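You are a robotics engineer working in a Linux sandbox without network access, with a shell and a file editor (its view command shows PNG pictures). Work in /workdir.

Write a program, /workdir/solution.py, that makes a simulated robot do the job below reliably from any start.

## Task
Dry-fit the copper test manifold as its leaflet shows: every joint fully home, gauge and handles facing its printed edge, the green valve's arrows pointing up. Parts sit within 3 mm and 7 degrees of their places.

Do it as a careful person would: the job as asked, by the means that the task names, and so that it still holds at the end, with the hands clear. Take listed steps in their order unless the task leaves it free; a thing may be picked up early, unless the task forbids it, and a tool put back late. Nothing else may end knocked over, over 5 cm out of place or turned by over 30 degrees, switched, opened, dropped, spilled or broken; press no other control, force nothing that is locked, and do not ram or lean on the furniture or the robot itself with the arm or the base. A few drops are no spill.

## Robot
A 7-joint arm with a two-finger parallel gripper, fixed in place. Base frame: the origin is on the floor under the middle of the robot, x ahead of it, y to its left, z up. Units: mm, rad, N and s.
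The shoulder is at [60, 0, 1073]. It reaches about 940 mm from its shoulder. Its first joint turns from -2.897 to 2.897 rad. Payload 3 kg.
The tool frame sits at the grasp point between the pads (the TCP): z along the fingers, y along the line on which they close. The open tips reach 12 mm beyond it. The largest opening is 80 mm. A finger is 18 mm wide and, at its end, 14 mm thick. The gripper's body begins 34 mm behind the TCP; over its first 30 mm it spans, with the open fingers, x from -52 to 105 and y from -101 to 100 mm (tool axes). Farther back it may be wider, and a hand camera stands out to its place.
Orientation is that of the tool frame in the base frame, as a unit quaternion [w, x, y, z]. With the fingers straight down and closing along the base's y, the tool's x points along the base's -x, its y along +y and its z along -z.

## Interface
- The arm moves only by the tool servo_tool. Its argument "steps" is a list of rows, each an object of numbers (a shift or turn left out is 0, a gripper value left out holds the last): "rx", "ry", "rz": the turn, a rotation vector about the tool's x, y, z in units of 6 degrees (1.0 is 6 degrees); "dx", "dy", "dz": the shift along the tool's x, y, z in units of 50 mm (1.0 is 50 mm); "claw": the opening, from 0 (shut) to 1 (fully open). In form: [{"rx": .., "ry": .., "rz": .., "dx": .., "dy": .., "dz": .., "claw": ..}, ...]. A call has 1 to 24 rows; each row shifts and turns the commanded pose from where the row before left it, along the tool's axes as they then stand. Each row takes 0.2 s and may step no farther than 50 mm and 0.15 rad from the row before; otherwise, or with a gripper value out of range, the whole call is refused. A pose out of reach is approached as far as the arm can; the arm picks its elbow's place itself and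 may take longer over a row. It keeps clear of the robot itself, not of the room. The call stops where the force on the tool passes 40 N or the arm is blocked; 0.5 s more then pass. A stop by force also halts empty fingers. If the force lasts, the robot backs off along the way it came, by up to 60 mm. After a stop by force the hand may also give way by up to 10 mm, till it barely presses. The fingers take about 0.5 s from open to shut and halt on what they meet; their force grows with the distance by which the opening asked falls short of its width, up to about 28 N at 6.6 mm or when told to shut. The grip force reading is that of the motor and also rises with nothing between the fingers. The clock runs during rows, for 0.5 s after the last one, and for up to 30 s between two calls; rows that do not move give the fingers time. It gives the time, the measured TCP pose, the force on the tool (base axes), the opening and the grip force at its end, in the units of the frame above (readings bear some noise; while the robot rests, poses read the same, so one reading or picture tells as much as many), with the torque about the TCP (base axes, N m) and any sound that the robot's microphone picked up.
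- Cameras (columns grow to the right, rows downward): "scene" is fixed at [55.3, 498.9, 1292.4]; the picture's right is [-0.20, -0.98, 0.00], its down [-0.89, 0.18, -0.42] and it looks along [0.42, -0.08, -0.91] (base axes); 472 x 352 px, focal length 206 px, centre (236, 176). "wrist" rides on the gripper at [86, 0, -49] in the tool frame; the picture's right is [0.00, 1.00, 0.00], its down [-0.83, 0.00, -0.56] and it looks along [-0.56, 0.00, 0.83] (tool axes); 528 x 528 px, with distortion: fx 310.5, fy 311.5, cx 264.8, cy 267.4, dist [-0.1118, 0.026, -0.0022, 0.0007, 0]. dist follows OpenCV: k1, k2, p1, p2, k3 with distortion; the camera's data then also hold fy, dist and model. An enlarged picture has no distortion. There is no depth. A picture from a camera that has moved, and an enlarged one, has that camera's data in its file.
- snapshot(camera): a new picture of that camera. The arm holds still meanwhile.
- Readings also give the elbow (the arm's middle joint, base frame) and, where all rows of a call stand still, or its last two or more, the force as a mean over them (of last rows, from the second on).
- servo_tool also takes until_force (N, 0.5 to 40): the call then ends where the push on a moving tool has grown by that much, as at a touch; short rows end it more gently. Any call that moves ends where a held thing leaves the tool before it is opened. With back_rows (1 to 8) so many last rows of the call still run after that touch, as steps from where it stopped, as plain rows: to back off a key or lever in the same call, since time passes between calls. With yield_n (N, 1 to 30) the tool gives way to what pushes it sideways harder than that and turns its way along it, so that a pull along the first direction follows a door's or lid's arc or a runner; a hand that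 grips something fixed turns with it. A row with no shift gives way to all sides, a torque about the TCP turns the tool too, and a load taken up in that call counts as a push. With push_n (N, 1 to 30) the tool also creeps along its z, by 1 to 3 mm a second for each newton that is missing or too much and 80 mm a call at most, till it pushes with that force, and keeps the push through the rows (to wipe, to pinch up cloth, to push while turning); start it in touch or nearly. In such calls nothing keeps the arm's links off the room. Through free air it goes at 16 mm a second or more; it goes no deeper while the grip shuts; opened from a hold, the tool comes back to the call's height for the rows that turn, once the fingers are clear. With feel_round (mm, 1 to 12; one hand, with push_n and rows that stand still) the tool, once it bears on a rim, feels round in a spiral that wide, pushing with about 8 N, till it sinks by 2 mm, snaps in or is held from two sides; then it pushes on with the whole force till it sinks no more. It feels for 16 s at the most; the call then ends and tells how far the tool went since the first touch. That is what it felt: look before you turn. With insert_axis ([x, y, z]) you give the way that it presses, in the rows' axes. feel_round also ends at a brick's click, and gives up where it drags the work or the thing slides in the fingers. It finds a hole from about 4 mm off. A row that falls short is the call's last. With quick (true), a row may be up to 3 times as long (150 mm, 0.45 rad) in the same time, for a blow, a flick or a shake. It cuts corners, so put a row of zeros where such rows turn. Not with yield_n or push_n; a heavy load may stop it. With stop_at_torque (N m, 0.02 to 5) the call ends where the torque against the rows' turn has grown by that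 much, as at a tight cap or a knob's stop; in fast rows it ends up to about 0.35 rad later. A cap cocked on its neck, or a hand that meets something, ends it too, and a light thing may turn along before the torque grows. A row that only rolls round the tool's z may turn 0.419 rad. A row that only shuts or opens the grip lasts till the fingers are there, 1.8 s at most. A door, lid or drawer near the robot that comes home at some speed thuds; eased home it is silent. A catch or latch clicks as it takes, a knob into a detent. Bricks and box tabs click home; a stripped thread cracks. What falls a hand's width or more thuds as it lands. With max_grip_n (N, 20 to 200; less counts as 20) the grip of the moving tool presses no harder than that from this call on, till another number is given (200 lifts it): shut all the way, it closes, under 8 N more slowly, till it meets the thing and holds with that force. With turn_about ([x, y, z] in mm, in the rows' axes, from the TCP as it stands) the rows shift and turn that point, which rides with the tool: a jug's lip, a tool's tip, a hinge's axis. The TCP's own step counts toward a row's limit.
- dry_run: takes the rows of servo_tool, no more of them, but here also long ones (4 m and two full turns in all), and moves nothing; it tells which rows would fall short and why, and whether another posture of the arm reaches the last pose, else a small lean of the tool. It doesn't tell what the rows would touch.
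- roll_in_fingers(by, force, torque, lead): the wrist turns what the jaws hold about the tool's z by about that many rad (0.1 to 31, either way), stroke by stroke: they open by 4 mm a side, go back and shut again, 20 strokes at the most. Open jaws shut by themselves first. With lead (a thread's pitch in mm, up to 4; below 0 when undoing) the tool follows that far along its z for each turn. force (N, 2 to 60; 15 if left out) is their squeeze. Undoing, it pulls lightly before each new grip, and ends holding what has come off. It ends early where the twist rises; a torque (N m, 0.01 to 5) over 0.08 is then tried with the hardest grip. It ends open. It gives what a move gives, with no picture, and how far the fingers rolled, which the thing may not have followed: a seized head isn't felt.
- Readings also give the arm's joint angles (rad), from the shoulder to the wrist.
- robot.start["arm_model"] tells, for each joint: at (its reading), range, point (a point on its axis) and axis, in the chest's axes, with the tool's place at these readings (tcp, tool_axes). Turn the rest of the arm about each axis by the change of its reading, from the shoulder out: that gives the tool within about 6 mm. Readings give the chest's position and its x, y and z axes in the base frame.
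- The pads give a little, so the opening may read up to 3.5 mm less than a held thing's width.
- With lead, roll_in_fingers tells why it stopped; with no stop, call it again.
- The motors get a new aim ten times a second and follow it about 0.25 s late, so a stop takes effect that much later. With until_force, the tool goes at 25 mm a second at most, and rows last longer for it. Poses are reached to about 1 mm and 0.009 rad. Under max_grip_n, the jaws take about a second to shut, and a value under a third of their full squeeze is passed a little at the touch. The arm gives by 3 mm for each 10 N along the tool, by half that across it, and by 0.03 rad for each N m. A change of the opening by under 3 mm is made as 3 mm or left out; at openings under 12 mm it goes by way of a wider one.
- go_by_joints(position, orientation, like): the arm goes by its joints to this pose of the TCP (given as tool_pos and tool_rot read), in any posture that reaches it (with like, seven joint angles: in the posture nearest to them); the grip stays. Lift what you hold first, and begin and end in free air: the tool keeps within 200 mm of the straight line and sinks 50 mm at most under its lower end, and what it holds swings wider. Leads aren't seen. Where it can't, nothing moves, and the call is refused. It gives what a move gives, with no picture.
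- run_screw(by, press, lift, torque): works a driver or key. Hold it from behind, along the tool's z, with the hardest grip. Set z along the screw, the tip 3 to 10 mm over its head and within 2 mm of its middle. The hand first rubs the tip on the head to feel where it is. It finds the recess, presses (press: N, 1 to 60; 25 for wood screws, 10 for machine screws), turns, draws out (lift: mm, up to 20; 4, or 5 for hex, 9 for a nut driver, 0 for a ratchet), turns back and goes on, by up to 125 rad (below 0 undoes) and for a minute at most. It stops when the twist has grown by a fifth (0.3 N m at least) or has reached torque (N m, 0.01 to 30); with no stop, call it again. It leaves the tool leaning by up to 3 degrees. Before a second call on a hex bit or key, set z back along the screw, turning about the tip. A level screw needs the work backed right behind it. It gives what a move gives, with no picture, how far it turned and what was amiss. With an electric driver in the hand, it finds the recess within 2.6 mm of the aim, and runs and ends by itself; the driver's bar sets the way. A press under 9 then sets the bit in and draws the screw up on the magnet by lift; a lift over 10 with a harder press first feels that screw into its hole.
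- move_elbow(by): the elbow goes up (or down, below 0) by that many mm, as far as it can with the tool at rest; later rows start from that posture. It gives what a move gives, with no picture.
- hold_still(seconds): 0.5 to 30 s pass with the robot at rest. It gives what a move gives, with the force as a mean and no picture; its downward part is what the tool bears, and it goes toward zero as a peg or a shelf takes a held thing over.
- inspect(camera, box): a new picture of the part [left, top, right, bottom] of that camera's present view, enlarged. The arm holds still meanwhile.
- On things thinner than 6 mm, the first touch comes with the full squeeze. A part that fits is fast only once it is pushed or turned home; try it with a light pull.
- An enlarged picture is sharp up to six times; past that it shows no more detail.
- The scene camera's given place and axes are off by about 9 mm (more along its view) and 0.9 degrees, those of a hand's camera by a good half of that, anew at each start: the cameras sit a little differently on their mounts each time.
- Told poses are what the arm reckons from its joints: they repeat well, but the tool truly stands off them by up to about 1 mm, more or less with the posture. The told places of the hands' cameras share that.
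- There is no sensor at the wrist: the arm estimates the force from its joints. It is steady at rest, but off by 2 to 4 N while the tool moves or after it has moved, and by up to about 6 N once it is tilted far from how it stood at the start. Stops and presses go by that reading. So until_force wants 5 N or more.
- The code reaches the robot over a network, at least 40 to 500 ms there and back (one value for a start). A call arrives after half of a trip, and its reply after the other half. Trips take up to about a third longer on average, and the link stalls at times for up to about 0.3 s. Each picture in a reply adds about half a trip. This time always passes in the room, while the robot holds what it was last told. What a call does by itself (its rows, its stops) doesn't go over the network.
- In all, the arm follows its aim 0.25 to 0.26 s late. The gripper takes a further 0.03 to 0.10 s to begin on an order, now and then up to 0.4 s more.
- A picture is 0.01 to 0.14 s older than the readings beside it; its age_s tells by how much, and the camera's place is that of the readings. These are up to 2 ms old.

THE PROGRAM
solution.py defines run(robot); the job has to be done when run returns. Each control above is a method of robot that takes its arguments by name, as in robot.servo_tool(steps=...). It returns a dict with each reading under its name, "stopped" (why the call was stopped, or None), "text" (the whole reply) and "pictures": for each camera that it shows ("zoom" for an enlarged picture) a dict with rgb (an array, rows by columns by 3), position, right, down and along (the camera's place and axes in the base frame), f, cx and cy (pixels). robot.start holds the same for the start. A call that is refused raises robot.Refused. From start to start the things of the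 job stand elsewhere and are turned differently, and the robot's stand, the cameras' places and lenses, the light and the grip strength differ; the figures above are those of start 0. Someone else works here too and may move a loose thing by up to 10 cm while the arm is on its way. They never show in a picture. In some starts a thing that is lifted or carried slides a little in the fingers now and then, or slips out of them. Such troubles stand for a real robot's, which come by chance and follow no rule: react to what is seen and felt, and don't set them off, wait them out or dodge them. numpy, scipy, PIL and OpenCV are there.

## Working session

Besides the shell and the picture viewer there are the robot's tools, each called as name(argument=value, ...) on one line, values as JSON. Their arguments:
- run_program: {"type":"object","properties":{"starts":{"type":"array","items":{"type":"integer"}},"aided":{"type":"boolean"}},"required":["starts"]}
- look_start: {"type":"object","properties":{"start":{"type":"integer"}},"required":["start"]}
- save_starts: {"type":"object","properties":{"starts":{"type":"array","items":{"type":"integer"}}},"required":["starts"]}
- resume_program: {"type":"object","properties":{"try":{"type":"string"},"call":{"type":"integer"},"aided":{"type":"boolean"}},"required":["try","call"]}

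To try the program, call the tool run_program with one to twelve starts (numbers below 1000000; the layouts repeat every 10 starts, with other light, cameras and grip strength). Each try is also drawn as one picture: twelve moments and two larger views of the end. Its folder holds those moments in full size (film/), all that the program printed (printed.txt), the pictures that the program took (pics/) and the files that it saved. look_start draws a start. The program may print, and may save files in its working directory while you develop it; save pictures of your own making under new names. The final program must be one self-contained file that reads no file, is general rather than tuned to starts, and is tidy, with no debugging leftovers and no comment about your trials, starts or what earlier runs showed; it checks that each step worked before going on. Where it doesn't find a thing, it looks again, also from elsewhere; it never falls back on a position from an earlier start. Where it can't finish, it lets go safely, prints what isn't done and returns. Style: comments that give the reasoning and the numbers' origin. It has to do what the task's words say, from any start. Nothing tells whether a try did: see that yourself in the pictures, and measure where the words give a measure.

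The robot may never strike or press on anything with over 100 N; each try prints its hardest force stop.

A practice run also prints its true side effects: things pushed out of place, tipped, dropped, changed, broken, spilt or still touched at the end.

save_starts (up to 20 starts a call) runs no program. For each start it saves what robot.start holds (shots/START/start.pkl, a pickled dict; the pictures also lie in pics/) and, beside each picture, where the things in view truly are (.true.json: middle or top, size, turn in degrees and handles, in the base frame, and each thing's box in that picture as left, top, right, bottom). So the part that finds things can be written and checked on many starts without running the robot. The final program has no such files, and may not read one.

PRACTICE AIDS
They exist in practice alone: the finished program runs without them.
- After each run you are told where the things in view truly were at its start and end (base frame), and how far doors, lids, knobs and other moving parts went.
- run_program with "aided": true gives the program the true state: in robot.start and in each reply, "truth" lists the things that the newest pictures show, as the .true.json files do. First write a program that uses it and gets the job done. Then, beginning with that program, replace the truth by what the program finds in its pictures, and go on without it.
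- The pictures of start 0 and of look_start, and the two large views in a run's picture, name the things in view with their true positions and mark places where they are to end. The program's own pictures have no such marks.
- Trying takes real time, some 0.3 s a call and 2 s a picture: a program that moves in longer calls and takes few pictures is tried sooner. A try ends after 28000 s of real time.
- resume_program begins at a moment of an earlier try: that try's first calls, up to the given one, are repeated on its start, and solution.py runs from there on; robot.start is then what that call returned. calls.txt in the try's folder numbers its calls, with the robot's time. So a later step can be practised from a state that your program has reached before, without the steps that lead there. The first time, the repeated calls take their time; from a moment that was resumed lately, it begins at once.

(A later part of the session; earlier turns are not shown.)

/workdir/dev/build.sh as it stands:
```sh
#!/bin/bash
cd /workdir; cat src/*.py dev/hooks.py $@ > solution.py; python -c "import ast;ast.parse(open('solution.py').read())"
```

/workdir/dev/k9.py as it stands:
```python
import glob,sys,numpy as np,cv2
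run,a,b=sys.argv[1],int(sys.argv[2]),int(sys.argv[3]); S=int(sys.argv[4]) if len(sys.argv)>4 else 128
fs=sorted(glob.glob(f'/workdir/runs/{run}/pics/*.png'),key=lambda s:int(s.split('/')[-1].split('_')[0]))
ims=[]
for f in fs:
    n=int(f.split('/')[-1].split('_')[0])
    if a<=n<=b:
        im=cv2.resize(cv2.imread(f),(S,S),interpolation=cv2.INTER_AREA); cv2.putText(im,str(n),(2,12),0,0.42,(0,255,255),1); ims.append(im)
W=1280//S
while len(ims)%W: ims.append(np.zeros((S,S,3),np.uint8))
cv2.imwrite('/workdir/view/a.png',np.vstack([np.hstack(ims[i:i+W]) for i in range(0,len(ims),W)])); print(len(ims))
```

View /workdir/view/a.png

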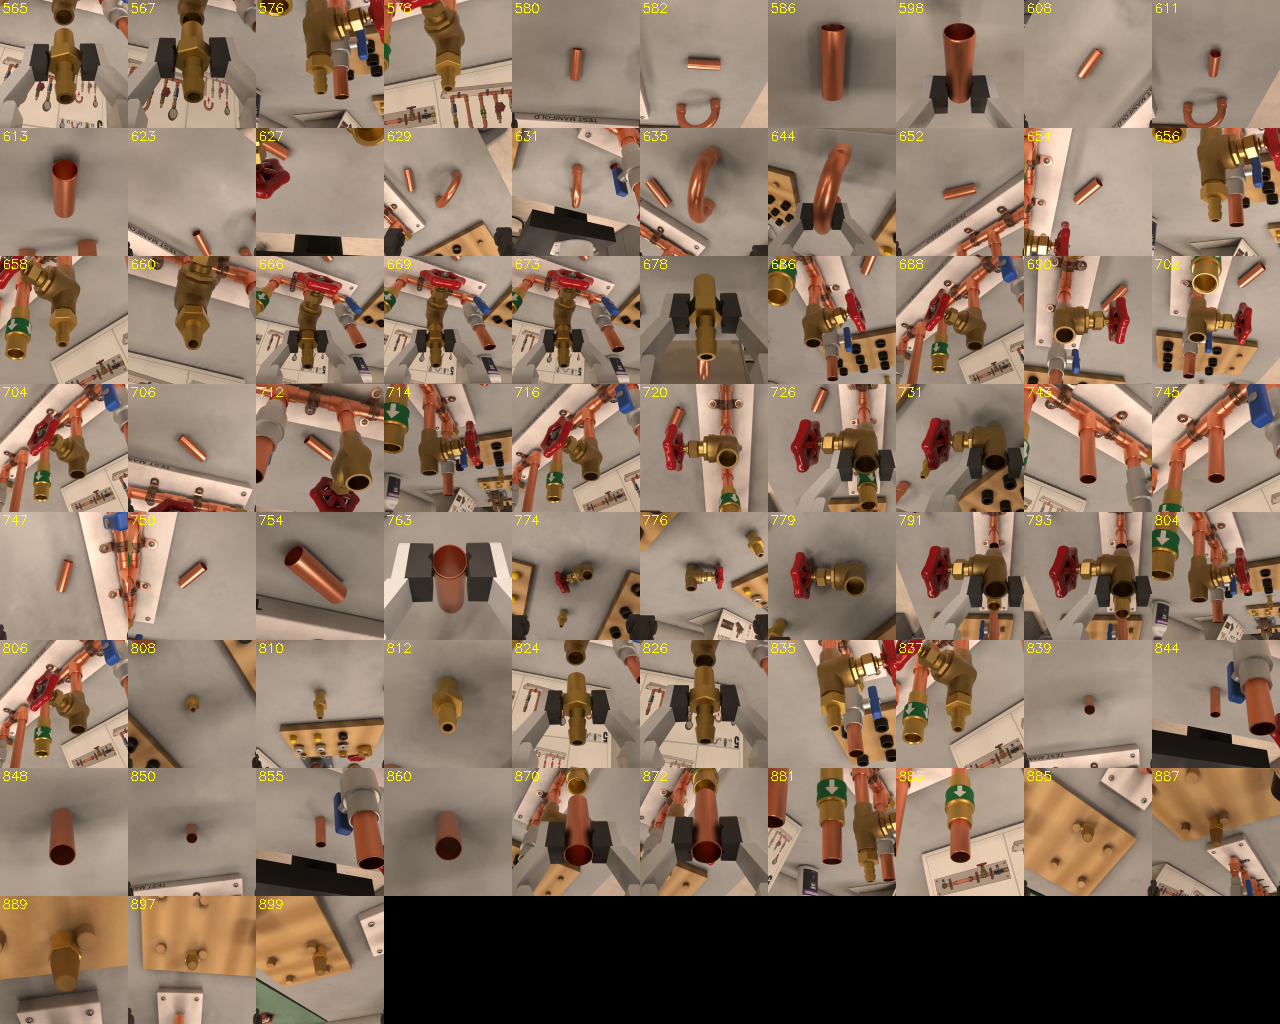

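run_program(starts=[3310,3311,3312,3313,3314])

```text
start 3310: the program ran to its end; ended at 1198 s after 659 calls; force stops 0; side effects: none; picture: runs/047_start3310/film.png
truly, at the start (base frame, mm): short copper riser middle [125.0, 733.0, 755.0], turned -76.0 degrees; blue ball cock middle [597.0, -49.0, 760.0], turned -141.0 degrees; short copper riser middle [140.0, 356.0, 755.0], turned 77.0 degrees; manifold gauge middle [782.0, 120.0, 770.0], turned 87.0 degrees; medium copper riser middle [293.0, 619.0, 785.0], turned -45.0 degrees; wheel valve middle [433.0, 174.0, 757.0], turned -76.0 degrees; hose tail middle [211.0, 758.0, 755.0], turned -104.0 degrees; medium copper riser middle [255.0, 658.0, 785.0], turned -45.0 degrees; check valve middle [542.0, 443.0, 759.0], turned -122.0 degrees; short copper riser middle [217.0, 445.0, 755.0], turned -137.0 degrees; return bend middle [233.0, 332.0, 763.0], turned 113.0 degrees; long copper riser middle [216.0, 697.0, 821.0], turned -45.0 degrees; short copper riser middle [136.0, 425.0, 755.0], turned -162.0 degrees; blue ball cock middle [313.0, 229.0, 760.0], turned -171.0 degrees; short copper riser middle [157.0, 601.0, 773.0], turned 0.0 degrees; air silencer middle [535.0, 234.0, 741.0], turned 6.0 degrees
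truly, at the end (base frame, mm): short copper riser middle [346.0, 516.0, 871.0], turned 63.0 degrees; blue ball cock middle [340.0, 510.0, 834.0], turned -45.0 degrees; short copper riser middle [452.0, 410.0, 894.0], turned 179.0 degrees; manifold gauge middle [345.0, 515.0, 918.0], turned -45.0 degrees; medium copper riser middle [399.0, 463.0, 810.0], turned -51.0 degrees; wheel valve middle [382.0, 445.0, 856.0], turned -45.0 degrees; hose tail middle [397.0, 461.0, 892.0], turned 45.0 degrees; medium copper riser middle [452.0, 410.0, 809.0], turned -73.0 degrees; check valve middle [452.0, 410.0, 858.0], turned -56.0 degrees; short copper riser middle [346.0, 516.0, 797.0], turned -154.0 degrees; return bend middle [479.0, 384.0, 934.0], turned 135.0 degrees; long copper riser middle [506.0, 357.0, 845.0], turned 175.0 degrees; short copper riser middle [558.0, 304.0, 871.0], turned -171.0 degrees; blue ball cock middle [552.0, 297.0, 834.0], turned -46.0 degrees; air silencer middle [557.0, 303.0, 903.0], turned -6.0 degrees; fittings board middle [635.0, 147.0, 747.0], turned -44.0 degrees
Set back: the check valve slipped out of the fingers.
The manifold is dry-fitted and checked.

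start 3311: the program ran to its end; ended at 1204 s after 628 calls; force stops 0; side effects: none; picture: runs/047_start3311/film.png
truly, at the start (base frame, mm): short copper riser middle [66.0, 592.0, 738.0], turned -135.0 degrees; blue ball cock middle [267.0, 544.0, 779.0], turned 162.0 degrees; short copper riser middle [225.0, 615.0, 774.0], turned -116.0 degrees; manifold gauge middle [473.0, 483.0, 770.0], turned 178.0 degrees; medium copper riser middle [152.0, 760.0, 785.0], turned -45.0 degrees; wheel valve middle [344.0, 342.0, 757.0], turned 163.0 degrees; hose tail middle [78.0, 545.0, 755.0], turned -53.0 degrees; medium copper riser middle [113.0, 799.0, 785.0], turned -45.0 degrees; check valve middle [649.0, 296.0, 777.0], turned 132.0 degrees; short copper riser middle [238.0, 734.0, 755.0], turned 47.0 degrees; return bend middle [-56.0, 817.0, 763.0], turned 81.0 degrees; long copper riser middle [74.0, 838.0, 821.0], turned -45.0 degrees; short copper riser middle [257.0, 704.0, 755.0], turned 28.0 degrees; blue ball cock middle [539.0, 137.0, 742.0], turned 39.0 degrees; short copper riser middle [36.0, 684.0, 773.0], turned 4.0 degrees; air silencer middle [535.0, 497.0, 755.0], turned 31.0 degrees
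truly, at the end (base frame, mm): short copper riser middle [311.0, 551.0, 894.0], turned 88.0 degrees; blue ball cock middle [198.0, 651.0, 834.0], turned -45.0 degrees; short copper riser middle [416.0, 445.0, 871.0], turned 36.0 degrees; manifold gauge middle [204.0, 657.0, 918.0], turned -45.0 degrees; medium copper riser middle [258.0, 604.0, 810.0], turned -74.0 degrees; wheel valve middle [240.0, 587.0, 856.0], turned -45.0 degrees; hose tail middle [256.0, 602.0, 892.0], turned -59.0 degrees; medium copper riser middle [311.0, 551.0, 809.0], turned 27.0 degrees; check valve middle [311.0, 551.0, 858.0], turned -178.0 degrees; short copper riser middle [417.0, 445.0, 797.0], turned 104.0 degrees; return bend middle [337.0, 525.0, 934.0], turned -45.0 degrees; long copper riser middle [364.0, 499.0, 845.0], turned 10.0 degrees; short copper riser middle [205.0, 657.0, 797.0], turned 26.0 degrees; blue ball cock middle [410.0, 439.0, 834.0], turned -46.0 degrees; short copper riser middle [204.0, 657.0, 871.0], turned -46.0 degrees; air silencer middle [415.0, 445.0, 903.0], turned 71.0 degrees
Set back: the ball cock slipped out of the fingers.
The manifold is dry-fitted and checked.

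start 3312: the program ran to its end; ended at 1460 s after 757 calls; force stops 0; side effects: none; picture: runs/047_start3312/film.png
truly, at the start (base frame, mm): short copper riser middle [392.0, 9.0, 755.0], turned -14.0 degrees; blue ball cock middle [632.0, -172.0, 760.0], turned 94.0 degrees; short copper riser middle [686.0, 300.0, 755.0], turned -128.0 degrees; manifold gauge middle [420.0, -317.0, 788.0], turned -22.0 degrees; medium copper riser middle [606.0, 325.0, 785.0], turned -90.0 degrees; wheel valve middle [383.0, -408.0, 757.0], turned -88.0 degrees; hose tail middle [588.0, 20.0, 774.0], turned -98.0 degrees; medium copper riser middle [606.0, 380.0, 785.0], turned -90.0 degrees; check valve middle [381.0, -203.0, 759.0], turned -118.0 degrees; short copper riser middle [573.0, 473.0, 755.0], turned -72.0 degrees; return bend middle [455.0, 132.0, 763.0], turned -106.0 degrees; long copper riser middle [607.0, 435.0, 821.0], turned -90.0 degrees; short copper riser middle [640.0, 263.0, 755.0], turned -30.0 degrees; blue ball cock middle [693.0, -332.0, 760.0], turned 57.0 degrees; short copper riser middle [520.0, 404.0, 773.0], turned 77.0 degrees; air silencer middle [539.0, -257.0, 773.0], turned 93.0 degrees
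truly, at the end (base frame, mm): short copper riser middle [560.0, -130.0, 797.0], turned 0.0 degrees; blue ball cock middle [551.0, 170.0, 834.0], turned -90.0 degrees; short copper riser middle [559.0, 170.0, 871.0], turned -151.0 degrees; manifold gauge middle [559.0, 170.0, 918.0], turned -90.0 degrees; medium copper riser middle [560.0, 95.0, 810.0], turned -4.0 degrees; wheel valve middle [535.0, 95.0, 856.0], turned -88.0 degrees; hose tail middle [557.0, 96.0, 892.0], turned -62.0 degrees; medium copper riser middle [560.0, 20.0, 809.0], turned -148.0 degrees; check valve middle [560.0, 20.0, 858.0], turned -52.0 degrees; short copper riser middle [560.0, 20.0, 894.0], turned 5.0 degrees; return bend middle [560.0, -17.0, 934.0], turned -90.0 degrees; long copper riser middle [560.0, -55.0, 845.0], turned -142.0 degrees; short copper riser middle [560.0, 170.0, 797.0], turned -16.0 degrees; blue ball cock middle [551.0, -130.0, 834.0], turned -89.0 degrees; short copper riser middle [559.0, -129.0, 871.0], turned -140.0 degrees; air silencer middle [559.0, -129.0, 903.0], turned -165.0 degrees
Set back: the long riser slipped out of the fingers.
Set back: the wheel valve slipped out of the fingers.
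Set back: the fingers met something on the way to the silencer.
The manifold is dry-fitted and checked.

start 3313: the program ran to its end; ended at 1280 s after 682 calls; force stops 0; side effects: none; picture: runs/047_start3313/film.png
truly, at the start (base frame, mm): short copper riser middle [667.0, 527.0, 755.0], turned 35.0 degrees; blue ball cock middle [464.0, 105.0, 760.0], turned 128.0 degrees; short copper riser middle [516.0, 585.0, 755.0], turned -134.0 degrees; manifold gauge middle [677.0, -32.0, 770.0], turned 105.0 degrees; medium copper riser middle [646.0, 422.0, 785.0], turned -79.0 degrees; wheel valve middle [637.0, -114.0, 765.0], turned -62.0 degrees; hose tail middle [428.0, 573.0, 740.0], turned 17.0 degrees; medium copper riser middle [636.0, 476.0, 785.0], turned -79.0 degrees; check valve middle [608.0, -256.0, 759.0], turned -3.0 degrees; short copper riser middle [381.0, 298.0, 755.0], turned 74.0 degrees; return bend middle [559.0, 139.0, 774.0], turned 70.0 degrees; long copper riser middle [626.0, 530.0, 821.0], turned -79.0 degrees; short copper riser middle [680.0, 284.0, 755.0], turned -157.0 degrees; blue ball cock middle [732.0, -247.0, 760.0], turned 17.0 degrees; air silencer middle [650.0, 116.0, 774.0], turned 85.0 degrees; pipe board middle [543.0, 459.0, 747.0], turned -79.0 degrees
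truly, at the end (base frame, mm): short copper riser middle [609.0, 20.0, 871.0], turned 42.0 degrees; blue ball cock middle [600.0, 320.0, 834.0], turned -90.0 degrees; short copper riser middle [610.0, 20.0, 797.0], turned 107.0 degrees; manifold gauge middle [607.0, 321.0, 918.0], turned -90.0 degrees; medium copper riser middle [610.0, 245.0, 810.0], turned -94.0 degrees; wheel valve middle [585.0, 245.0, 856.0], turned -91.0 degrees; hose tail middle [607.0, 245.0, 892.0], turned -26.0 degrees; medium copper riser middle [610.0, 170.0, 809.0], turned -126.0 degrees; check valve middle [610.0, 170.0, 858.0], turned -148.0 degrees; short copper riser middle [608.0, 321.0, 871.0], turned -73.0 degrees; return bend middle [610.0, 132.0, 934.0], turned 90.0 degrees; long copper riser middle [610.0, 95.0, 845.0], turned -143.0 degrees; short copper riser middle [610.0, 320.0, 797.0], turned -152.0 degrees; blue ball cock middle [600.0, 20.0, 834.0], turned -91.0 degrees; short copper riser middle [610.0, 170.0, 894.0], turned -108.0 degrees; air silencer middle [608.0, 20.0, 903.0], turned 136.0 degrees
The manifold is dry-fitted and checked.

start 3314: the program ran to its end; ended at 1197 s after 613 calls; force stops 0; side effects: none; picture: runs/047_start3314/film.png
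truly, at the start (base frame, mm): short copper riser middle [302.0, 476.0, 755.0], turned -7.0 degrees; blue ball cock middle [558.0, 29.0, 760.0], turned -57.0 degrees; short copper riser middle [1.0, 724.0, 755.0], turned -132.0 degrees; manifold gauge middle [510.0, 99.0, 788.0], turned 86.0 degrees; medium copper riser middle [244.0, 718.0, 785.0], turned -38.0 degrees; wheel valve middle [670.0, 144.0, 748.0], turned -107.0 degrees; hose tail middle [279.0, 698.0, 755.0], turned 115.0 degrees; medium copper riser middle [201.0, 752.0, 785.0], turned -38.0 degrees; check valve middle [339.0, 335.0, 759.0], turned 99.0 degrees; short copper riser middle [-8.0, 518.0, 755.0], turned -148.0 degrees; return bend middle [194.0, 494.0, 763.0], turned 107.0 degrees; long copper riser middle [157.0, 785.0, 821.0], turned -38.0 degrees; short copper riser middle [288.0, 546.0, 774.0], turned 147.0 degrees; blue ball cock middle [391.0, 189.0, 760.0], turned 37.0 degrees; short copper riser middle [-35.0, 595.0, 755.0], turned -100.0 degrees; air silencer middle [583.0, 456.0, 755.0], turned 118.0 degrees
truly, at the end (base frame, mm): short copper riser middle [276.0, 587.0, 797.0], turned 74.0 degrees; blue ball cock middle [481.0, 368.0, 834.0], turned -44.0 degrees; short copper riser middle [275.0, 586.0, 871.0], turned 23.0 degrees; manifold gauge middle [275.0, 586.0, 918.0], turned -45.0 degrees; medium copper riser middle [328.0, 534.0, 810.0], turned 158.0 degrees; wheel valve middle [311.0, 516.0, 856.0], turned -45.0 degrees; hose tail middle [327.0, 532.0, 892.0], turned 46.0 degrees; medium copper riser middle [382.0, 481.0, 809.0], turned -21.0 degrees; check valve middle [382.0, 481.0, 858.0], turned -138.0 degrees; short copper riser middle [382.0, 481.0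, 894.0], turned 176.0 degrees; return bend middle [408.0, 454.0, 934.0], turned 135.0 degrees; long copper riser middle [435.0, 428.0, 845.0], turned -37.0 degrees; blue ball cock middle [269.0, 580.0, 834.0], turned -45.0 degrees; short copper riser middle [486.0, 374.0, 871.0], turned -14.0 degrees; air silencer middle [486.0, 374.0, 903.0], turned 138.0 degrees; fittings board middle [568.0, 222.0, 747.0], turned -41.0 degrees
The manifold is dry-fitted and checked.
```

```bash
cd /workdir && grep -h "verify the gauge\|verify the silencer" runs/04[34]_*/log.txt | cut -c1-210 | sed -e 's/ over socket .//' -e 's/yaw [-0-9.]* tilt//g' ; grep -n "def on_joint" -A22 src/*.py | cut -d- -f3- | cut -c1-150; grep -n "^SWAYING\|^RESTING\|^FREE" src/*.py
```

```text
[511 673s] verify the silencer [ 0.38 -1.21  0.09] [ 0.11 -0.95] 0.00 0.89 0.93 T:[ 0.6 -0.7  0. ]  1/1 T:[-0.2 -2.1  0.1]  1/0
[540 705s] verify the gauge [ 0.07 -1.16  0.32] [-0.39 -1.48] -0.63 0.88 0.87 T:[0.9 0.4 0.2]  1/2 T:[-0.8 -1.   0.5]  1/0
[556 717s] verify the gauge [ 0.19 -0.74  0.47] [-0.09 -1.23] 0.09 0.89 0.85 T:[1.2 0.2 0. ]  1/1 T:[ 0.2 -1.   0.5]  1/0
[607 764s] verify the silencer [ 0.39 -1.31  0.06] [-0.2  -1.18] 0.00 0.93 0.92 T:[ 0.9 -0.6  0.1]  1/1 T:[-0.2 -2.1  0.1]  1/0
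[611 768s] verify the gauge [ 0.17 -0.77  0.63] [ 0.03 -1.19] 0.04 0.86 0.84 T:[ 1.2  0.2 -0.1]  1/1 T:[ 0.2 -1.   0.5]  1/0
[467 601s] verify the silencer [ 1.01 -0.5   0.25] [-0.09 -0.84] 0.00 0.84 0.89 T:[ 0.4 -0.6 -1.4]  1/1 T:[ 0.5 -1.9 -1.2]  1/0
[498 631s] verify the gauge [ 0.3   0.02 -0.11] [-1.3  -1.39] -0.83 0.71 0.86 T:[ 1.6 -1.  -0.6]  1/2 T:[ 0.5 -1.2 -0.8]  1/0
[552 675s] verify the silencer [ 1.55 -0.26  0.  ] [-0.29 -0.85] 0.00 0.79 0.89 T:[-0.1 -0.5 -1.2]  1/1 T:[ 0.5 -1.9 -1.2]  1/0
[556 679s] verify the gauge [ 0.34 -0.01 -0.32] [-1.08 -1.51] 1.10 0.71 0.82 T:[ 1.5 -0.8 -0.4]  1/2 T:[ 0.5 -1.2 -0.8]  1/0
[580 702s] verify the silencer [ 0.05 -1.13  0.32] [-0.07 -0.96] 0.00 0.91 0.90 T:[-0.4 -0.4 -0.1]  1/1 T:[-2.  -0.4  0.3]  1/0
[609 732s] verify the gauge [-0.06 -1.68  0.02] [-0.93 -1.37] 0.46 0.80 0.84 T:[-0.4 -0.1  0.6]  1/2 T:[-3.1  0.6  0.7]  1/0
[625 744s] verify the gauge [ 0.47 -1.27  0.12] [-0.63 -1.09] 1.11 0.80 0.84 T:[-0.1 -0.3  0.5]  1/1 T:[-2.1 -0.4  0.7]  1/0
[641 755s] verify the gauge [ 0.2  -1.19  0.03] [-0.7  -0.86] 0.89 0.78 0.84 T:[-0.3 -0.7  0.6]  1/1 T:[-2.1 -0.4  0.7]  1/0
[694 795s] verify the silencer [ 0.05 -0.97  0.16] [-0.14 -0.91] 0.00 0.90 0.91 T:[-0.6 -0.4  0.1]  1/1 T:[-2.  -0.4  0.3]  1/0
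[698 798s] verify the gauge [-0.02 -1.16  0.11] [-0.2  -0.71] 0.92 0.81 0.82 T:[-0.4 -0.5  0.5]  1/1 T:[-2.1 -0.4  0.7]  1/0
[521 684s] verify the silencer [-0.54 -1.41 -0.1 ] [-0.67 -1.47] 0.00 0.92 0.92 T:[0.8 0.1 0.1]  1/2 T:[-1.3  0.9 -0. ]  1/0
[537 696s] verify the silencer [ 0.47 -0.57  0.16] [-0.16 -1.02] 0.00 0.92 0.93 T:[ 0.8  0.3 -0.2]  1/1 T:[-0.3 -0.1 -0. ]  1/0
[565 723s] verify the gauge [-1.16 -1.36  0.25] [-0.84 -2.03] -0.72 0.89 0.85 T:[1.4 0.1 0.1]  1/2 T:[-1.4  1.9  0.4]  1/0
[581 736s] verify the gauge [ 0.22 -0.74 -0.1 ] [-0.51 -0.61] 0.62 0.81 0.82 T:[ 0.8 -0.2  0.5]  1/1 T:[-0.4 -0.1  0.4]  1/0
[632 780s] verify the silencer [ 0.24 -0.56 -0.06] [ 0.01 -0.92] 0.00 0.92 0.93 T:[0.7 0.1 0. ]  1/1 T:[-0.3 -0.1 -0. ]  1/0
[636 784s] verify the gauge [ 0.34 -0.54  0.07] [-0.28 -0.79] 1.26 0.84 0.73 T:[0.7 0.  0.3]  1/1 T:[-0.4 -0.1  0.4]  1/0
[524 648s] verify the silencer [-0.19 -1.53 -0.47] [-0.07 -1.22] 0.00 0.92 0.88 T:[-0.4  0.  -0.1]  1/1 T:[-2.5  0.2 -0.5]  1/0
[542 661s] verify the silencer [-0.08 -1.07 -0.37] [-0.14 -1.08] 0.00 0.91 0.91 T:[-0.9  0.1 -0.2]  1/1 T:[-2.5  0.2 -0.5]  1/0
[570 689s] verify the gauge [ 0.03 -2.43 -0.64] [-0.33 -1.42] -0.47 0.88 0.76 T:[-0.2  0.   0.5]  2/1 T:[-3.6  0.2 -0.1]  2/0
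[586 701s] verify the gauge [ 0.2  -0.85 -0.63] [-0.13  0.05] -0.30 0.88 0.77 T:[0.2 0.4 0.5]  0/0 T:[-0.6  0.2 -0.1]  0/0
[642 750s] verify the silencer [-0.11 -1.46 -0.31] [-0.45 -1.04] 0.00 0.89 0.90 T:[-0.6 -0.1 -0.2]  1/1 T:[-2.5  0.2 -0.5]  1/0
[646 754s] verify the gauge [ 0.02 -1.04  0.05] [ 0.01 -0.9 ] -1.11 0.88 0.81 T:[ 1.1  0.3 -0.2]  0/1 T:[-0.6  0.2 -0.1]  0/0
[500 647s] verify the silencer [-0.23 -1.69  0.06] [-0.52 -1.5 ] 0.00 0.91 0.93 T:[ 0.  -0.7  0. ]  2/2 T:[-2.  -2.   0.1]  2/0
[516 661s] verify the silencer [ 0.2  -0.76 -0.16] [-0.45 -1.18] 0.00 0.87 0.92 T:[ 0.9 -1.1  0.2]  1/1 T:[ 0.  -2.   0.1]  1/0
[548 700s] verify the gauge [ 0.09 -0.75  0.11] [-0.16 -1.3 ] -0.94 0.80 0.85 T:[ 0.6 -0.7  0.4]  1/1 T:[-0.6 -1.9  0.5]  1/0
[600 744s] verify the silencer [ 0.49 -1.18 -0.12] [-0.09 -0.51] 0.00 0.84 0.94 T:[ 0.7 -0.7  0.2]  1/1 T:[ 0.  -2.   0.1]  1/0
[604 748s] verify the gauge [ 0.48 -1.43  0.09] [ 0.04 -1.23] -1.18 0.81 0.80 T:[0.7 0.1 0.4]  1/1 T:[-0.6 -1.9  0.5]  1/0
[620 759s] verify the gauge [ 0.44 -0.57  0.14] [-0.08 -0.97] -0.16 0.83 0.82 T:[1.  0.3 0.3]  0/1 T:[ 0.4 -0.9  0.5]  0/0
[645 782s] verify the silencer [ 0.34 -0.98 -0.51] [-0.07 -0.81] 0.00 0.86 0.91 T:[ 0.7 -0.8  0.6]  1/1 T:[ 0.  -2.   0.1]  1/0
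[649 786s] verify the gauge [ 0.41 -0.41 -0.2 ] [-0.1  -1.25] 0.09 0.86 0.81 T:[1.1 0.3 0.7]  0/1 T:[ 0.4 -0.9  0.5]  0/0
[615 826s] verify the silencer [ 0.31 -0.99 -0.23] [-0.23 -0.91] 0.00 0.89 0.91 T:[-1.2 -0.1 -0.1]  1/1 T:[-2.  -1.3 -0.4]  1/0
[649 863s] verify the gauge [-0.45 -1.87 -0.46] [-1.66 -1.49] 1.72 0.75 0.83 T:[-0.8 -0.6  0.5]  2/2 T:[-4.  -1.5  0. ]  2/0
[665 878s] verify the gauge [ 0.47 -0.64 -0.66] [-0.56 -0.61] 0.94 0.75 0.86 T:[-1.3 -0.7  0.7]  0/1 T:[-2.  -1.5  0. ]  0/0
[721 941s] verify the silencer [ 0.6  -1.1  -0.42] [-0.24 -0.98] 0.00 0.87 0.91 T:[-1.3  0.2  0. ]  1/1 T:[-2.  -1.3 -0.4]  1/0
[727 947s] verify the gauge [ 0.53 -0.47 -0.45] [-0.76 -0.63] 1.18 0.78 0.87 T:[-1.4 -0.9  0.5]  0/1 T:[-2.  -1.5  0. ]  0/0
[533 662s] verify the silencer [-1.   -0.47 -0.51] [-0.11 -0.97] 0.00 0.91 0.92 T:[-0.6 -0.2  0.2]  1/1 T:[-1.5  0.9 -0.3]  1/0
[561 692s] verify the gauge [-0.33 -1.49  0.03] [ 0.1  -1.38] 0.64 0.78 0.81 T:[-0.1  0.6  0.1]  1/1 T:[-2.6  0.9  0.1]  1/0
[577 703s] verify the gauge [-0.96 -1.55 -0.39] [-0.55 -0.99] 1.50 0.67 0.80 T:[-0.3 -0.5  0.5]  1/1 T:[-2.6  0.9  0.1]  1/0
[593 714s] verify the gauge [-0.53 -0.91  0.4 ] [ 0.13 -1.57] -0.06 0.75 0.85 T:[ 0.4  0.4 -0.3]  1/2 T:[-1.6  0.9  0.1]  1/0
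[650 756s] verify the silencer [-0.14 -1.06 -0.32] [ 0.3  -0.78] 0.00 0.87 0.91 T:[-0.1  0.9  0. ]  1/1 T:[-1.5  0.9 -0.3]  1/0
[654 760s] verify the gauge [-0.51 -0.56  0.5 ] [ 0.14 -1.75] -0.09 0.75 0.85 T:[ 0.2  0.5 -0.4]  1/2 T:[-1.6  0.9  0.1]  1/0
[549 666s] verify the silencer [-0.29 -0.52 -0.32] [-0.15 -0.76] 0.00 0.89 0.91 T:[ 0.3 -1.   0.1]  1/1 T:[-0.6 -0.6 -0.2]  1/0
[584 695s] verify the gauge [-0.52 -1.71  0.38] [-0.5  -1.66] -0.12 0.81 0.87 T:[ 0.2 -0.5 -0.1]  2/2 T:[-2.6  0.4  0.2]  2/0
[600 707s] verify the gauge [-0.23 -0.27 -0.1 ] [-0.02 -1.49] 0.78 0.84 0.86 T:[ 0.7 -0.8  0.3]  1/1 T:[-0.6 -0.6  0.2]  1/0
[652 747s] verify the silencer [ 0.14 -0.26 -0.13] [-0.13 -0.77] 0.00 0.86 0.92 T:[-0.  -0.5 -0.1]  1/1 T:[-0.6 -0.6 -0.2]  1/0
[657 752s] verify the gauge [ 0.14 -0.39  0.64] [ 0.16 -1.02] 0.66 0.78 0.87 T:[ 0.5 -0.3 -0.4]  1/1 T:[-0.6 -0.6  0.2]  1/0
[504 688s] verify the silencer [ 0.14 -1.74 -0.46] [-0.11 -1.29] 0.00 0.90 0.89 T:[-0.5 -0.2  0.3]  1/1 T:[-2.1 -1.9 -0.2]  1/0
[520 699s] verify the silencer [ 0.31 -1.17 -0.54] [ 0.15 -1.01] 0.00 0.91 0.93 T:[-0.2  0.5  0.4]  1/1 T:[-1.1 -0.9 -0.2]  1/0
[551 737s] verify the gauge [ 0.06 -1.29 -0.11] [-0.16 -1.89] -0.28 0.86 0.85 T:[-0.1  0.8  0.4]  1/2 T:[-2.  -1.   0.2]  1/0
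[567 749s] verify the gauge [ 0.16 -0.23 -0.33] [ 0.05 -0.93] -0.02 0.81 0.87 T:[ 0.5 -0.3  0.6]  0/1 T:[ 0.  -1.   0.2]  0/0
[617 802s] verify the silencer [ 0.19 -1.01 -0.38] [ 0.05 -0.87] 0.00 0.93 0.89 T:[-0.3  0.3  0.2]  1/1 T:[-1.1 -0.9 -0.2]  1/0
[621 807s] verify the gauge [ 0.22 -0.45 -0.44] [ 0.05 -1.  ] -0.48 0.87 0.87 T:[ 0.7 -0.   0.7]  0/1 T:[ 0.  -1.   0.2]  0/0
src/f_scene.py:157:def on_joint(part, views, known):
    """How a fitted part really sits: it may stand high in its joint, or be turned any way."""
    kind = part.kind
    sheets = [Evidence(view.around(part.centre, kind.shape.reach * 1.6 + 10, 1.2), known) for view in views]
    turns = np.eye(3) if kind is BEND else any_heading(500)
    guesses = pose(turns @ part.pose[:3, :3], part.pose[:3, 3] + np.outer(RANDOM.uniform(-8, JOINT, 500), Z))
    found, _ = search(kind, sheets, guesses, free=[0.5, 0.5, 1, 0.2, 0.2, 1])
    options = [polish(Thing(kind, T), views, known, SEATED, (2, 1.2, 0.6)) for T in (part.pose, found)]
    scores = [support(option, sheets) * option.merit for option in options]
    log('   options', scores, [o.merit for o in options])  # dev
    seen = options[int(scores[1] > 1.05 * scores[0])]
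    if kind is GAUGE and dial_vote(seen, views, known) < 0:
        return polish(Thing(kind, seen.pose @ kind.flip(Z)), views, known, SEATED, (2, 1.2, 0.6))
    return seen


class Scene:
    """What is known of the bench: the manifold, the furniture round it, and the parts."""

    def __init__(self, manifold):
        self.manifold, self.furniture, self.loose, self.fitted = manifold, [], [], {}
        self.sound = set()                  # the slots whose parts were right when last looked at
        self.places = np.zeros((0, 3))      # points of the bench top, well inside its edges
src/f_scene.py:6:FREE = np.array([3, 3, 3, 0.1, 0.1, 0.1])                   # a loose part
src/f_scene.py:7:RESTING = np.array([2, 2, 0.1, 0.02, 0.02, 0.05])           # one whose height is known
src/f_scene.py:9:SWAYING = np.array([1.5, 1.5, 1e-3, 0.005, 0.005, 0.02])    # one that has been checked there
```

```bash
cd /workdir && bash dev/build.sh
```

```text
(no output)
```

run_program(starts=[3313,3312], aided=true)

```text
start 3313: the program ran to its end; ended at 1280 s after 666 calls; force stops 0; side effects: none; picture: runs/048_start3313/film.png
truly, at the start (base frame, mm): short copper riser middle [667.0, 527.0, 755.0], turned 35.0 degrees; blue ball cock middle [464.0, 105.0, 760.0], turned 128.0 degrees; short copper riser middle [516.0, 585.0, 755.0], turned -134.0 degrees; manifold gauge middle [677.0, -32.0, 770.0], turned 105.0 degrees; medium copper riser middle [646.0, 422.0, 785.0], turned -79.0 degrees; wheel valve middle [637.0, -114.0, 765.0], turned -62.0 degrees; hose tail middle [428.0, 573.0, 740.0], turned 17.0 degrees; medium copper riser middle [636.0, 476.0, 785.0], turned -79.0 degrees; check valve middle [608.0, -256.0, 759.0],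 turned -3.0 degrees; short copper riser middle [381.0, 298.0, 755.0], turned 74.0 degrees; return bend middle [559.0, 139.0, 774.0], turned 70.0 degrees; long copper riser middle [626.0, 530.0, 821.0], turned -79.0 degrees; short copper riser middle [680.0, 284.0, 755.0], turned -157.0 degrees; blue ball cock middle [732.0, -247.0, 760.0], turned 17.0 degrees; air silencer middle [650.0, 116.0, 774.0], turned 85.0 degrees; pipe board middle [543.0, 459.0, 747.0], turned -79.0 degrees
truly, at the end (base frame, mm): short copper riser middle [609.0, 20.0, 871.0], turned 71.0 degrees; blue ball cock middle [601.0, 320.0, 834.0], turned -90.0 degrees; short copper riser middle [610.0, 20.0, 797.0], turned -103.0 degrees; manifold gauge middle [609.0, 320.0, 918.0], turned -90.0 degrees; medium copper riser middle [610.0, 245.0, 810.0], turned -174.0 degrees; wheel valve middle [585.0, 246.0, 856.0], turned -91.0 degrees; hose tail middle [607.0, 246.0, 892.0], turned -121.0 degrees; medium copper riser middle [610.0, 170.0, 809.0], turned -127.0 degrees; check valve middle [610.0, 170.0, 858.0], turned -138.0 degrees; short copper riser middle [609.0, 320.0, 871.0], turned 43.0 degrees; return bend middle [610.0, 132.0, 934.0], turned 90.0 degrees; long copper riser middle [610.0, 95.0, 845.0], turned -96.0 degrees; short copper riser middle [610.0, 320.0, 797.0], turned -151.0 degrees; blue ball cock middle [600.0, 20.0, 834.0], turned -90.0 degrees; short copper riser middle [610.0, 170.0, 894.0], turned -99.0 degrees; air silencer middle [608.0, 20.0, 903.0], turned 45.0 degrees
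Set back: the short riser seems to have been moved.
The manifold is dry-fitted and checked.
fitted 16 calls 666 real 700 cpu 160

start 3312: the program ran to its end; ended at 1283 s after 660 calls; force stops 0; side effects: none; picture: runs/048_start3312/film.png
truly, at the start (base frame, mm): short copper riser middle [392.0, 9.0, 755.0], turned -14.0 degrees; blue ball cock middle [632.0, -172.0, 760.0], turned 94.0 degrees; short copper riser middle [686.0, 300.0, 755.0], turned -128.0 degrees; manifold gauge middle [420.0, -317.0, 788.0], turned -22.0 degrees; medium copper riser middle [606.0, 325.0, 785.0], turned -90.0 degrees; wheel valve middle [383.0, -408.0, 757.0], turned -88.0 degrees; hose tail middle [588.0, 20.0, 774.0], turned -98.0 degrees; medium copper riser middle [606.0, 380.0, 785.0], turned -90.0 degrees; check valve middle [381.0, -203.0, 759.0], turned -118.0 degrees; short copper riser middle [573.0, 473.0, 755.0], turned -72.0 degrees; return bend middle [455.0, 132.0, 763.0], turned -106.0 degrees; long copper riser middle [607.0, 435.0, 821.0], turned -90.0 degrees; short copper riser middle [640.0, 263.0, 755.0], turned -30.0 degrees; blue ball cock middle [693.0, -332.0, 760.0], turned 57.0 degrees; short copper riser middle [520.0, 404.0, 773.0], turned 77.0 degrees; air silencer middle [539.0, -257.0, 773.0], turned 93.0 degrees
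truly, at the end (base frame, mm): blue ball cock middle [551.0, 170.0, 834.0], turned -90.0 degrees; short copper riser middle [559.0, 170.0, 871.0], turned -87.0 degrees; manifold gauge middle [559.0, 170.0, 918.0], turned -90.0 degrees; medium copper riser middle [559.0, 95.0, 810.0], turned -105.0 degrees; wheel valve middle [535.0, 95.0, 856.0], turned -90.0 degrees; hose tail middle [557.0, 95.0, 892.0], turned 180.0 degrees; medium copper riser middle [560.0, 20.0, 809.0], turned -69.0 degrees; check valve middle [560.0, 20.0, 858.0], turned -129.0 degrees; short copper riser middle [560.0, 20.0, 894.0], turned -169.0 degrees; return bend middle [560.0, -17.0, 934.0], turned 90.0 degrees; long copper riser middle [560.0, -55.0, 845.0], turned -177.0 degrees; short copper riser middle [560.0, 170.0, 797.0], turned -153.0 degrees; blue ball cock middle [551.0, -130.0, 834.0], turned -90.0 degrees; short copper riser middle [559.0, -130.0, 871.0], turned 36.0 degrees; air silencer middle [559.0, -129.0, 903.0], turned -149.0 degrees; fittings board middle [489.0, -306.0, 747.0], turned -93.0 degrees
Set back: the check valve slipped out of the fingers.
Set back: the check valve slipped out of the fingers.
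The manifold is dry-fitted and checked.
fitted 16 calls 660 real 729 cpu 160
```

```bash
cd /workdir && python dev/k9.py 047_start3313 500 720 116; grep -n "SEATED" src/f_scene.py | head -2; grep "verify the gauge\|verify the silencer" runs/048_*/log.txt | cut -d: -f2- | cut -c1-210 | sed -e 's/ over socket .//' -e 's/yaw [-0-9.]* tilt//g'
```

```text
55
8:SEATED = np.array([2, 2, 3, 0.03, 0.03, 0.1])               # one in its joint
164:    options = [polish(Thing(kind, T), views, known, SEATED, (2, 1.2, 0.6)) for T in (part.pose, found)]
[556 624s] verify the silencer [-0.32 -0.97  0.2 ] [-0.24 -0.96] 0.00 0.93 0.91 T:[ 0.2  0.2 -0.2]  1/1 T:[-1.2  0.6 -0. ]  1/0
[584 656s] verify the gauge [ 0.08 -1.41  0.73] [-0.42 -1.55] 0.27 0.86 0.89 T:[ 0.6 -0.6 -0.3]  1/2 T:[-1.9 -0.4  0.4]  1/0
[600 670s] verify the gauge [-0.11 -1.33  0.77] [-0.02 -0.86] 0.01 0.83 0.86 T:[ 1.  -0.5 -0.4]  1/1 T:[-0.9 -0.4  0.4]  1/0
[651 720s] verify the silencer [-0.24 -1.1   0.41] [-0.24 -0.98] 0.00 0.89 0.93 T:[ 0.3  0.3 -0.4]  1/1 T:[-1.2  0.6 -0. ]  1/0
[655 724s] verify the gauge [-0.16 -1.18  0.67] [-0.05 -0.88] 0.10 0.86 0.85 T:[ 0.9 -0.6 -0.3]  1/1 T:[-0.9 -0.4  0.4]  1/0
[553 594s] verify the silencer [-0.78 -1.16 -0.32] [-0.5  -0.79] 0.00 0.91 0.91 T:[-0.1 -0.5  0.2]  1/1 T:[-1.6  0.5 -0.1]  1/0
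[588 629s] verify the gauge [ 0.12 -1.55  0.53] [-0.08 -1.19] 0.40 0.82 0.87 T:[ 1.7  0.6 -0.2]  1/1 T:[-0.7  0.5  0.3]  1/0
[604 642s] verify the gauge [-0.41 -0.86 -0.11] [-0.8 -0.4] 0.89 0.75 0.82 T:[ 0.4 -0.5  0.4]  1/1 T:[-0.7  0.5  0.3]  1/0
[657 691s] verify the silencer [-0.51 -1.09 -0.11] [-0.25 -0.87] 0.00 0.85 0.91 T:[-0.1 -0.1  0. ]  1/1 T:[-1.6  0.5 -0.1]  1/0
[661 695s] verify the gauge [-0.58 -0.84 -0.57] [-0.71 -0.35] 0.64 0.79 0.82 T:[ 0.4 -0.6  0.9]  1/1 T:[-0.7  0.5  0.3]  1/0
```

View /workdir/view/a.png

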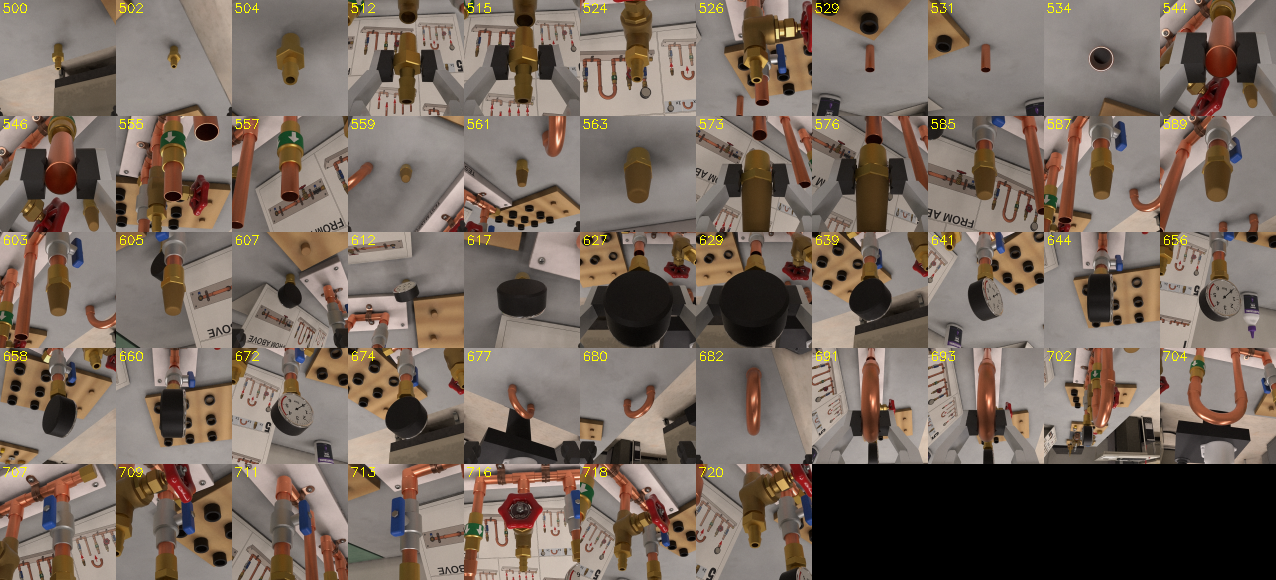

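```bash
cd /workdir && cat dev/mkresume.py; sed -n '/verify the silencer/,$p' runs/048_start3313/log.txt | grep -v "options\|^\[[0-9]* [0-9]*s\]    " | cut -c1-170 | head -32
```

```text
# usage: mkresume.py RUN N : builds solution.py to go on after call N of that run
import sys,base64,os; sys.path.insert(0,'/workdir/dev')
from dlib import *
r=Run(sys.argv[1]); n=int(sys.argv[2]); n=min(n,max(r.states)-1); st=r.states[n+1]
import glob; lens=json.load(open(sorted(glob.glob('/workdir/runs/*_'+sys.argv[1].split('_')[1]+'/pics/000_wrist.json'))[0]))
sc=r.scene(n+1); x,y=np.meshgrid(np.arange(-600,421,10),np.arange(100,260,10)); pl=np.vstack([sc.places,apply(sc.manifold.pose,np.dstack([x,y,0*x]).reshape(-1,3))])
blob=base64.b64encode(pickle.dumps((st,r.start,lens,pl.astype(np.float32)))).decode()
open('/tmp/resume.py','w').write(f'''
import base64 as _b
_st,_start,_lens,_pl=_pk.loads(_b.b64decode("{blob}"))
_K={{k.name:k for k in PARTS+(MANIFOLD,PIPE_BOARD,FITTINGS_BOARD,LEAFLET)}}
_run=run
class _R:
    def __init__(s,robot): s._r=robot; s.Refused=robot.Refused; _lens['rgb']=np.zeros((528,528,3),np.uint8); s.start=dict(_start,pictures=dict(wrist=_lens)); s.now=robot.start
    def __getattr__(s,n): return getattr(s._r,n)
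def _bearings(job):
    arm=job.arm; arm.now=arm.robot._r.now; arm.camera.error=_st['error']; arm.camera.cast=_st['cast']; arm.camera.in_tool=_st['in_tool']
    sc=job.scene=Scene(Thing(MANIFOLD,_st['manifold'])); sc.places=_pl.astype(float); np.save('places.npy',sc.places)
    sc.furniture=[Thing(_K[k],T) for k,T in _st['furniture']]; sc.loose=[Thing(_K[k],T,m) for k,T,m in _st['loose']]
    sc.fitted={{SLOTS[i]:Thing(SLOTS[i].kind,T) for i,T in _st['fitted']}}; sc.sound=set(sc.fitted) if {len(sys.argv)<4} else {{s for s in sc.fitted if s.kind is not COCK}}
    if _st['held']: arm.held=Thing(_K[_st['held'][0]],_st['held'][1])
    job.planner.bench, arm.ceiling = sc.bench, sc.bench + 340
Job.get_bearings=_bearings
def run(robot): _run(_R(robot))
''')
os.system('bash /workdir/dev/build.sh /tmp/resume.py')
[553 594s] verify the silencer over socket 5 [-0.78 -1.16 -0.32] [-0.5  -0.79] 0.00 0.91 0.91 T:[-0.1 -0.5  0.2] yaw - tilt 1/1 T:[-1.6  0.5 -0.1] yaw - tilt 1/0
[553 594s] ===== the gauge over socket 1 1080.40
[558 599s] examine gauge [202.  67.  40.] ((gauge [202.  67.  40.] 0.58 (((gauge 1294 0.59) (gauge 866 0.44)) 2.00 0.84) T:[0.6 0.8 0.2] yaw 0.0 tilt 0/0))
[558 599s] move True 0.74 50.00 0 [-6. -0. 55.] lean (11 11)
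[564 603s] pick [ 0.34  0.52 -0.07] 0.56 0.63 1.00 0.88 T:[0.3 0.2 0.3] yaw -0.5 tilt 0/1
[568 606s] grip 49.00 50.00 [ 0.24 -0.23 -0.14]
[574 615s] load [-2.08  0.11  0.05] [0.42 2.08 0.22] 0.84 0.84
[574 615s] joint [-0.92 -1.09] 0.82 [-149.87   -3.04]
[576 617s] load [-0.43 -0.03  0.24] [0.   0.44 0.07] 0.81 0.81
[576 617s] joint [-1.   -0.08] 0.82 [-150.88   -3.12]
[579 620s] touch 10.48 (0.00 4.40 0.00)
[580 623s] push -1.30 (-0.40 2.60 13.40) [-0.12  1.12]
[584 626s] ===== the gauge over socket 1 1136.90
[588 629s] verify the gauge over socket 1 [ 0.12 -1.55  0.53] [-0.08 -1.19] 0.40 0.82 0.87 T:[ 1.7  0.6 -0.2] yaw -0.4 tilt 1/1 T:[-0.7  0.5  0.3] yaw 0.0 tilt 1/0
[590 631s] pick [0.03 0.02 0.05] 0.73 0.57 1.00 0.68 T:[ 1.6  0.5 -0.3] yaw -0.4 tilt 1/1
[594 633s] grip 21.90 22.00 [ 0.79 -0.38 -0.73]
[604 642s] verify the gauge over socket 1 [-0.41 -0.86 -0.11] [-0.8 -0.4] 0.89 0.75 0.82 T:[ 0.4 -0.5  0.4] yaw -0.9 tilt 1/1 T:[-0.7  0.5  0.3] yaw 0.0 tilt 1/0
[604 642s] ===== the return bend over socket 3 and 4 1166.90
[608 647s] examine return bend [ -40. -220.   33.] ((return bend [ -39. -221.   33.] 0.88 (((retur 2344 0.88) (retur -274 0.19)) 2.00 0.95) T:[ 0.3 -0.1  0.5] yaw 0.0 til
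[608 648s] move True 0.32 16.50 0 [-9. -0. 55.] lean (12 11)
[613 652s] pick [-0.01  0.18  0.1 ] 0.87 0.88 1.00 0.90 T:[ 0.3 -0.3  0.4] yaw -0.0 tilt 0/0
[617 654s] grip 16.00 16.50 [-0.34  0.03 -0.28]
[623 659s] load [-0.3   0.24 -0.15] [ 0.38  0.11 -0.07] 0.96 0.96
[623 659s] joint [0. 0.] 0.00 [-0.34  0.17]
[623 659s] joint [-0.33  0.81] 0.79 [73.86  0.06]
[625 661s] load [-0.07 -0.01 -0.06] [0.03 0.21 0.06] 0.94 0.94
[625 661s] joint [0. 0.] 0.00 [-0.34  0.17]
[625 661s] joint [-0.27  0.64] 0.91 [73.87  0.2 ]
[628 665s] touch 0.49 (1.40 3.10 2.80)
[632 668s] ===== the return bend over socket 3 and 4 1213.60
[636 671s] verify the return bend over socket 3 and 4 [-0.2  -0.03  0.37] [0.19 0.01] 0.00 0.79 0.95 T:[ 0.4 -0.1  0.5] yaw -0.1 tilt 0/0 T:[ 0.4 -0.   0.8] yaw -180.0 ti
[636 671s] ===== inspection 1219.30
```

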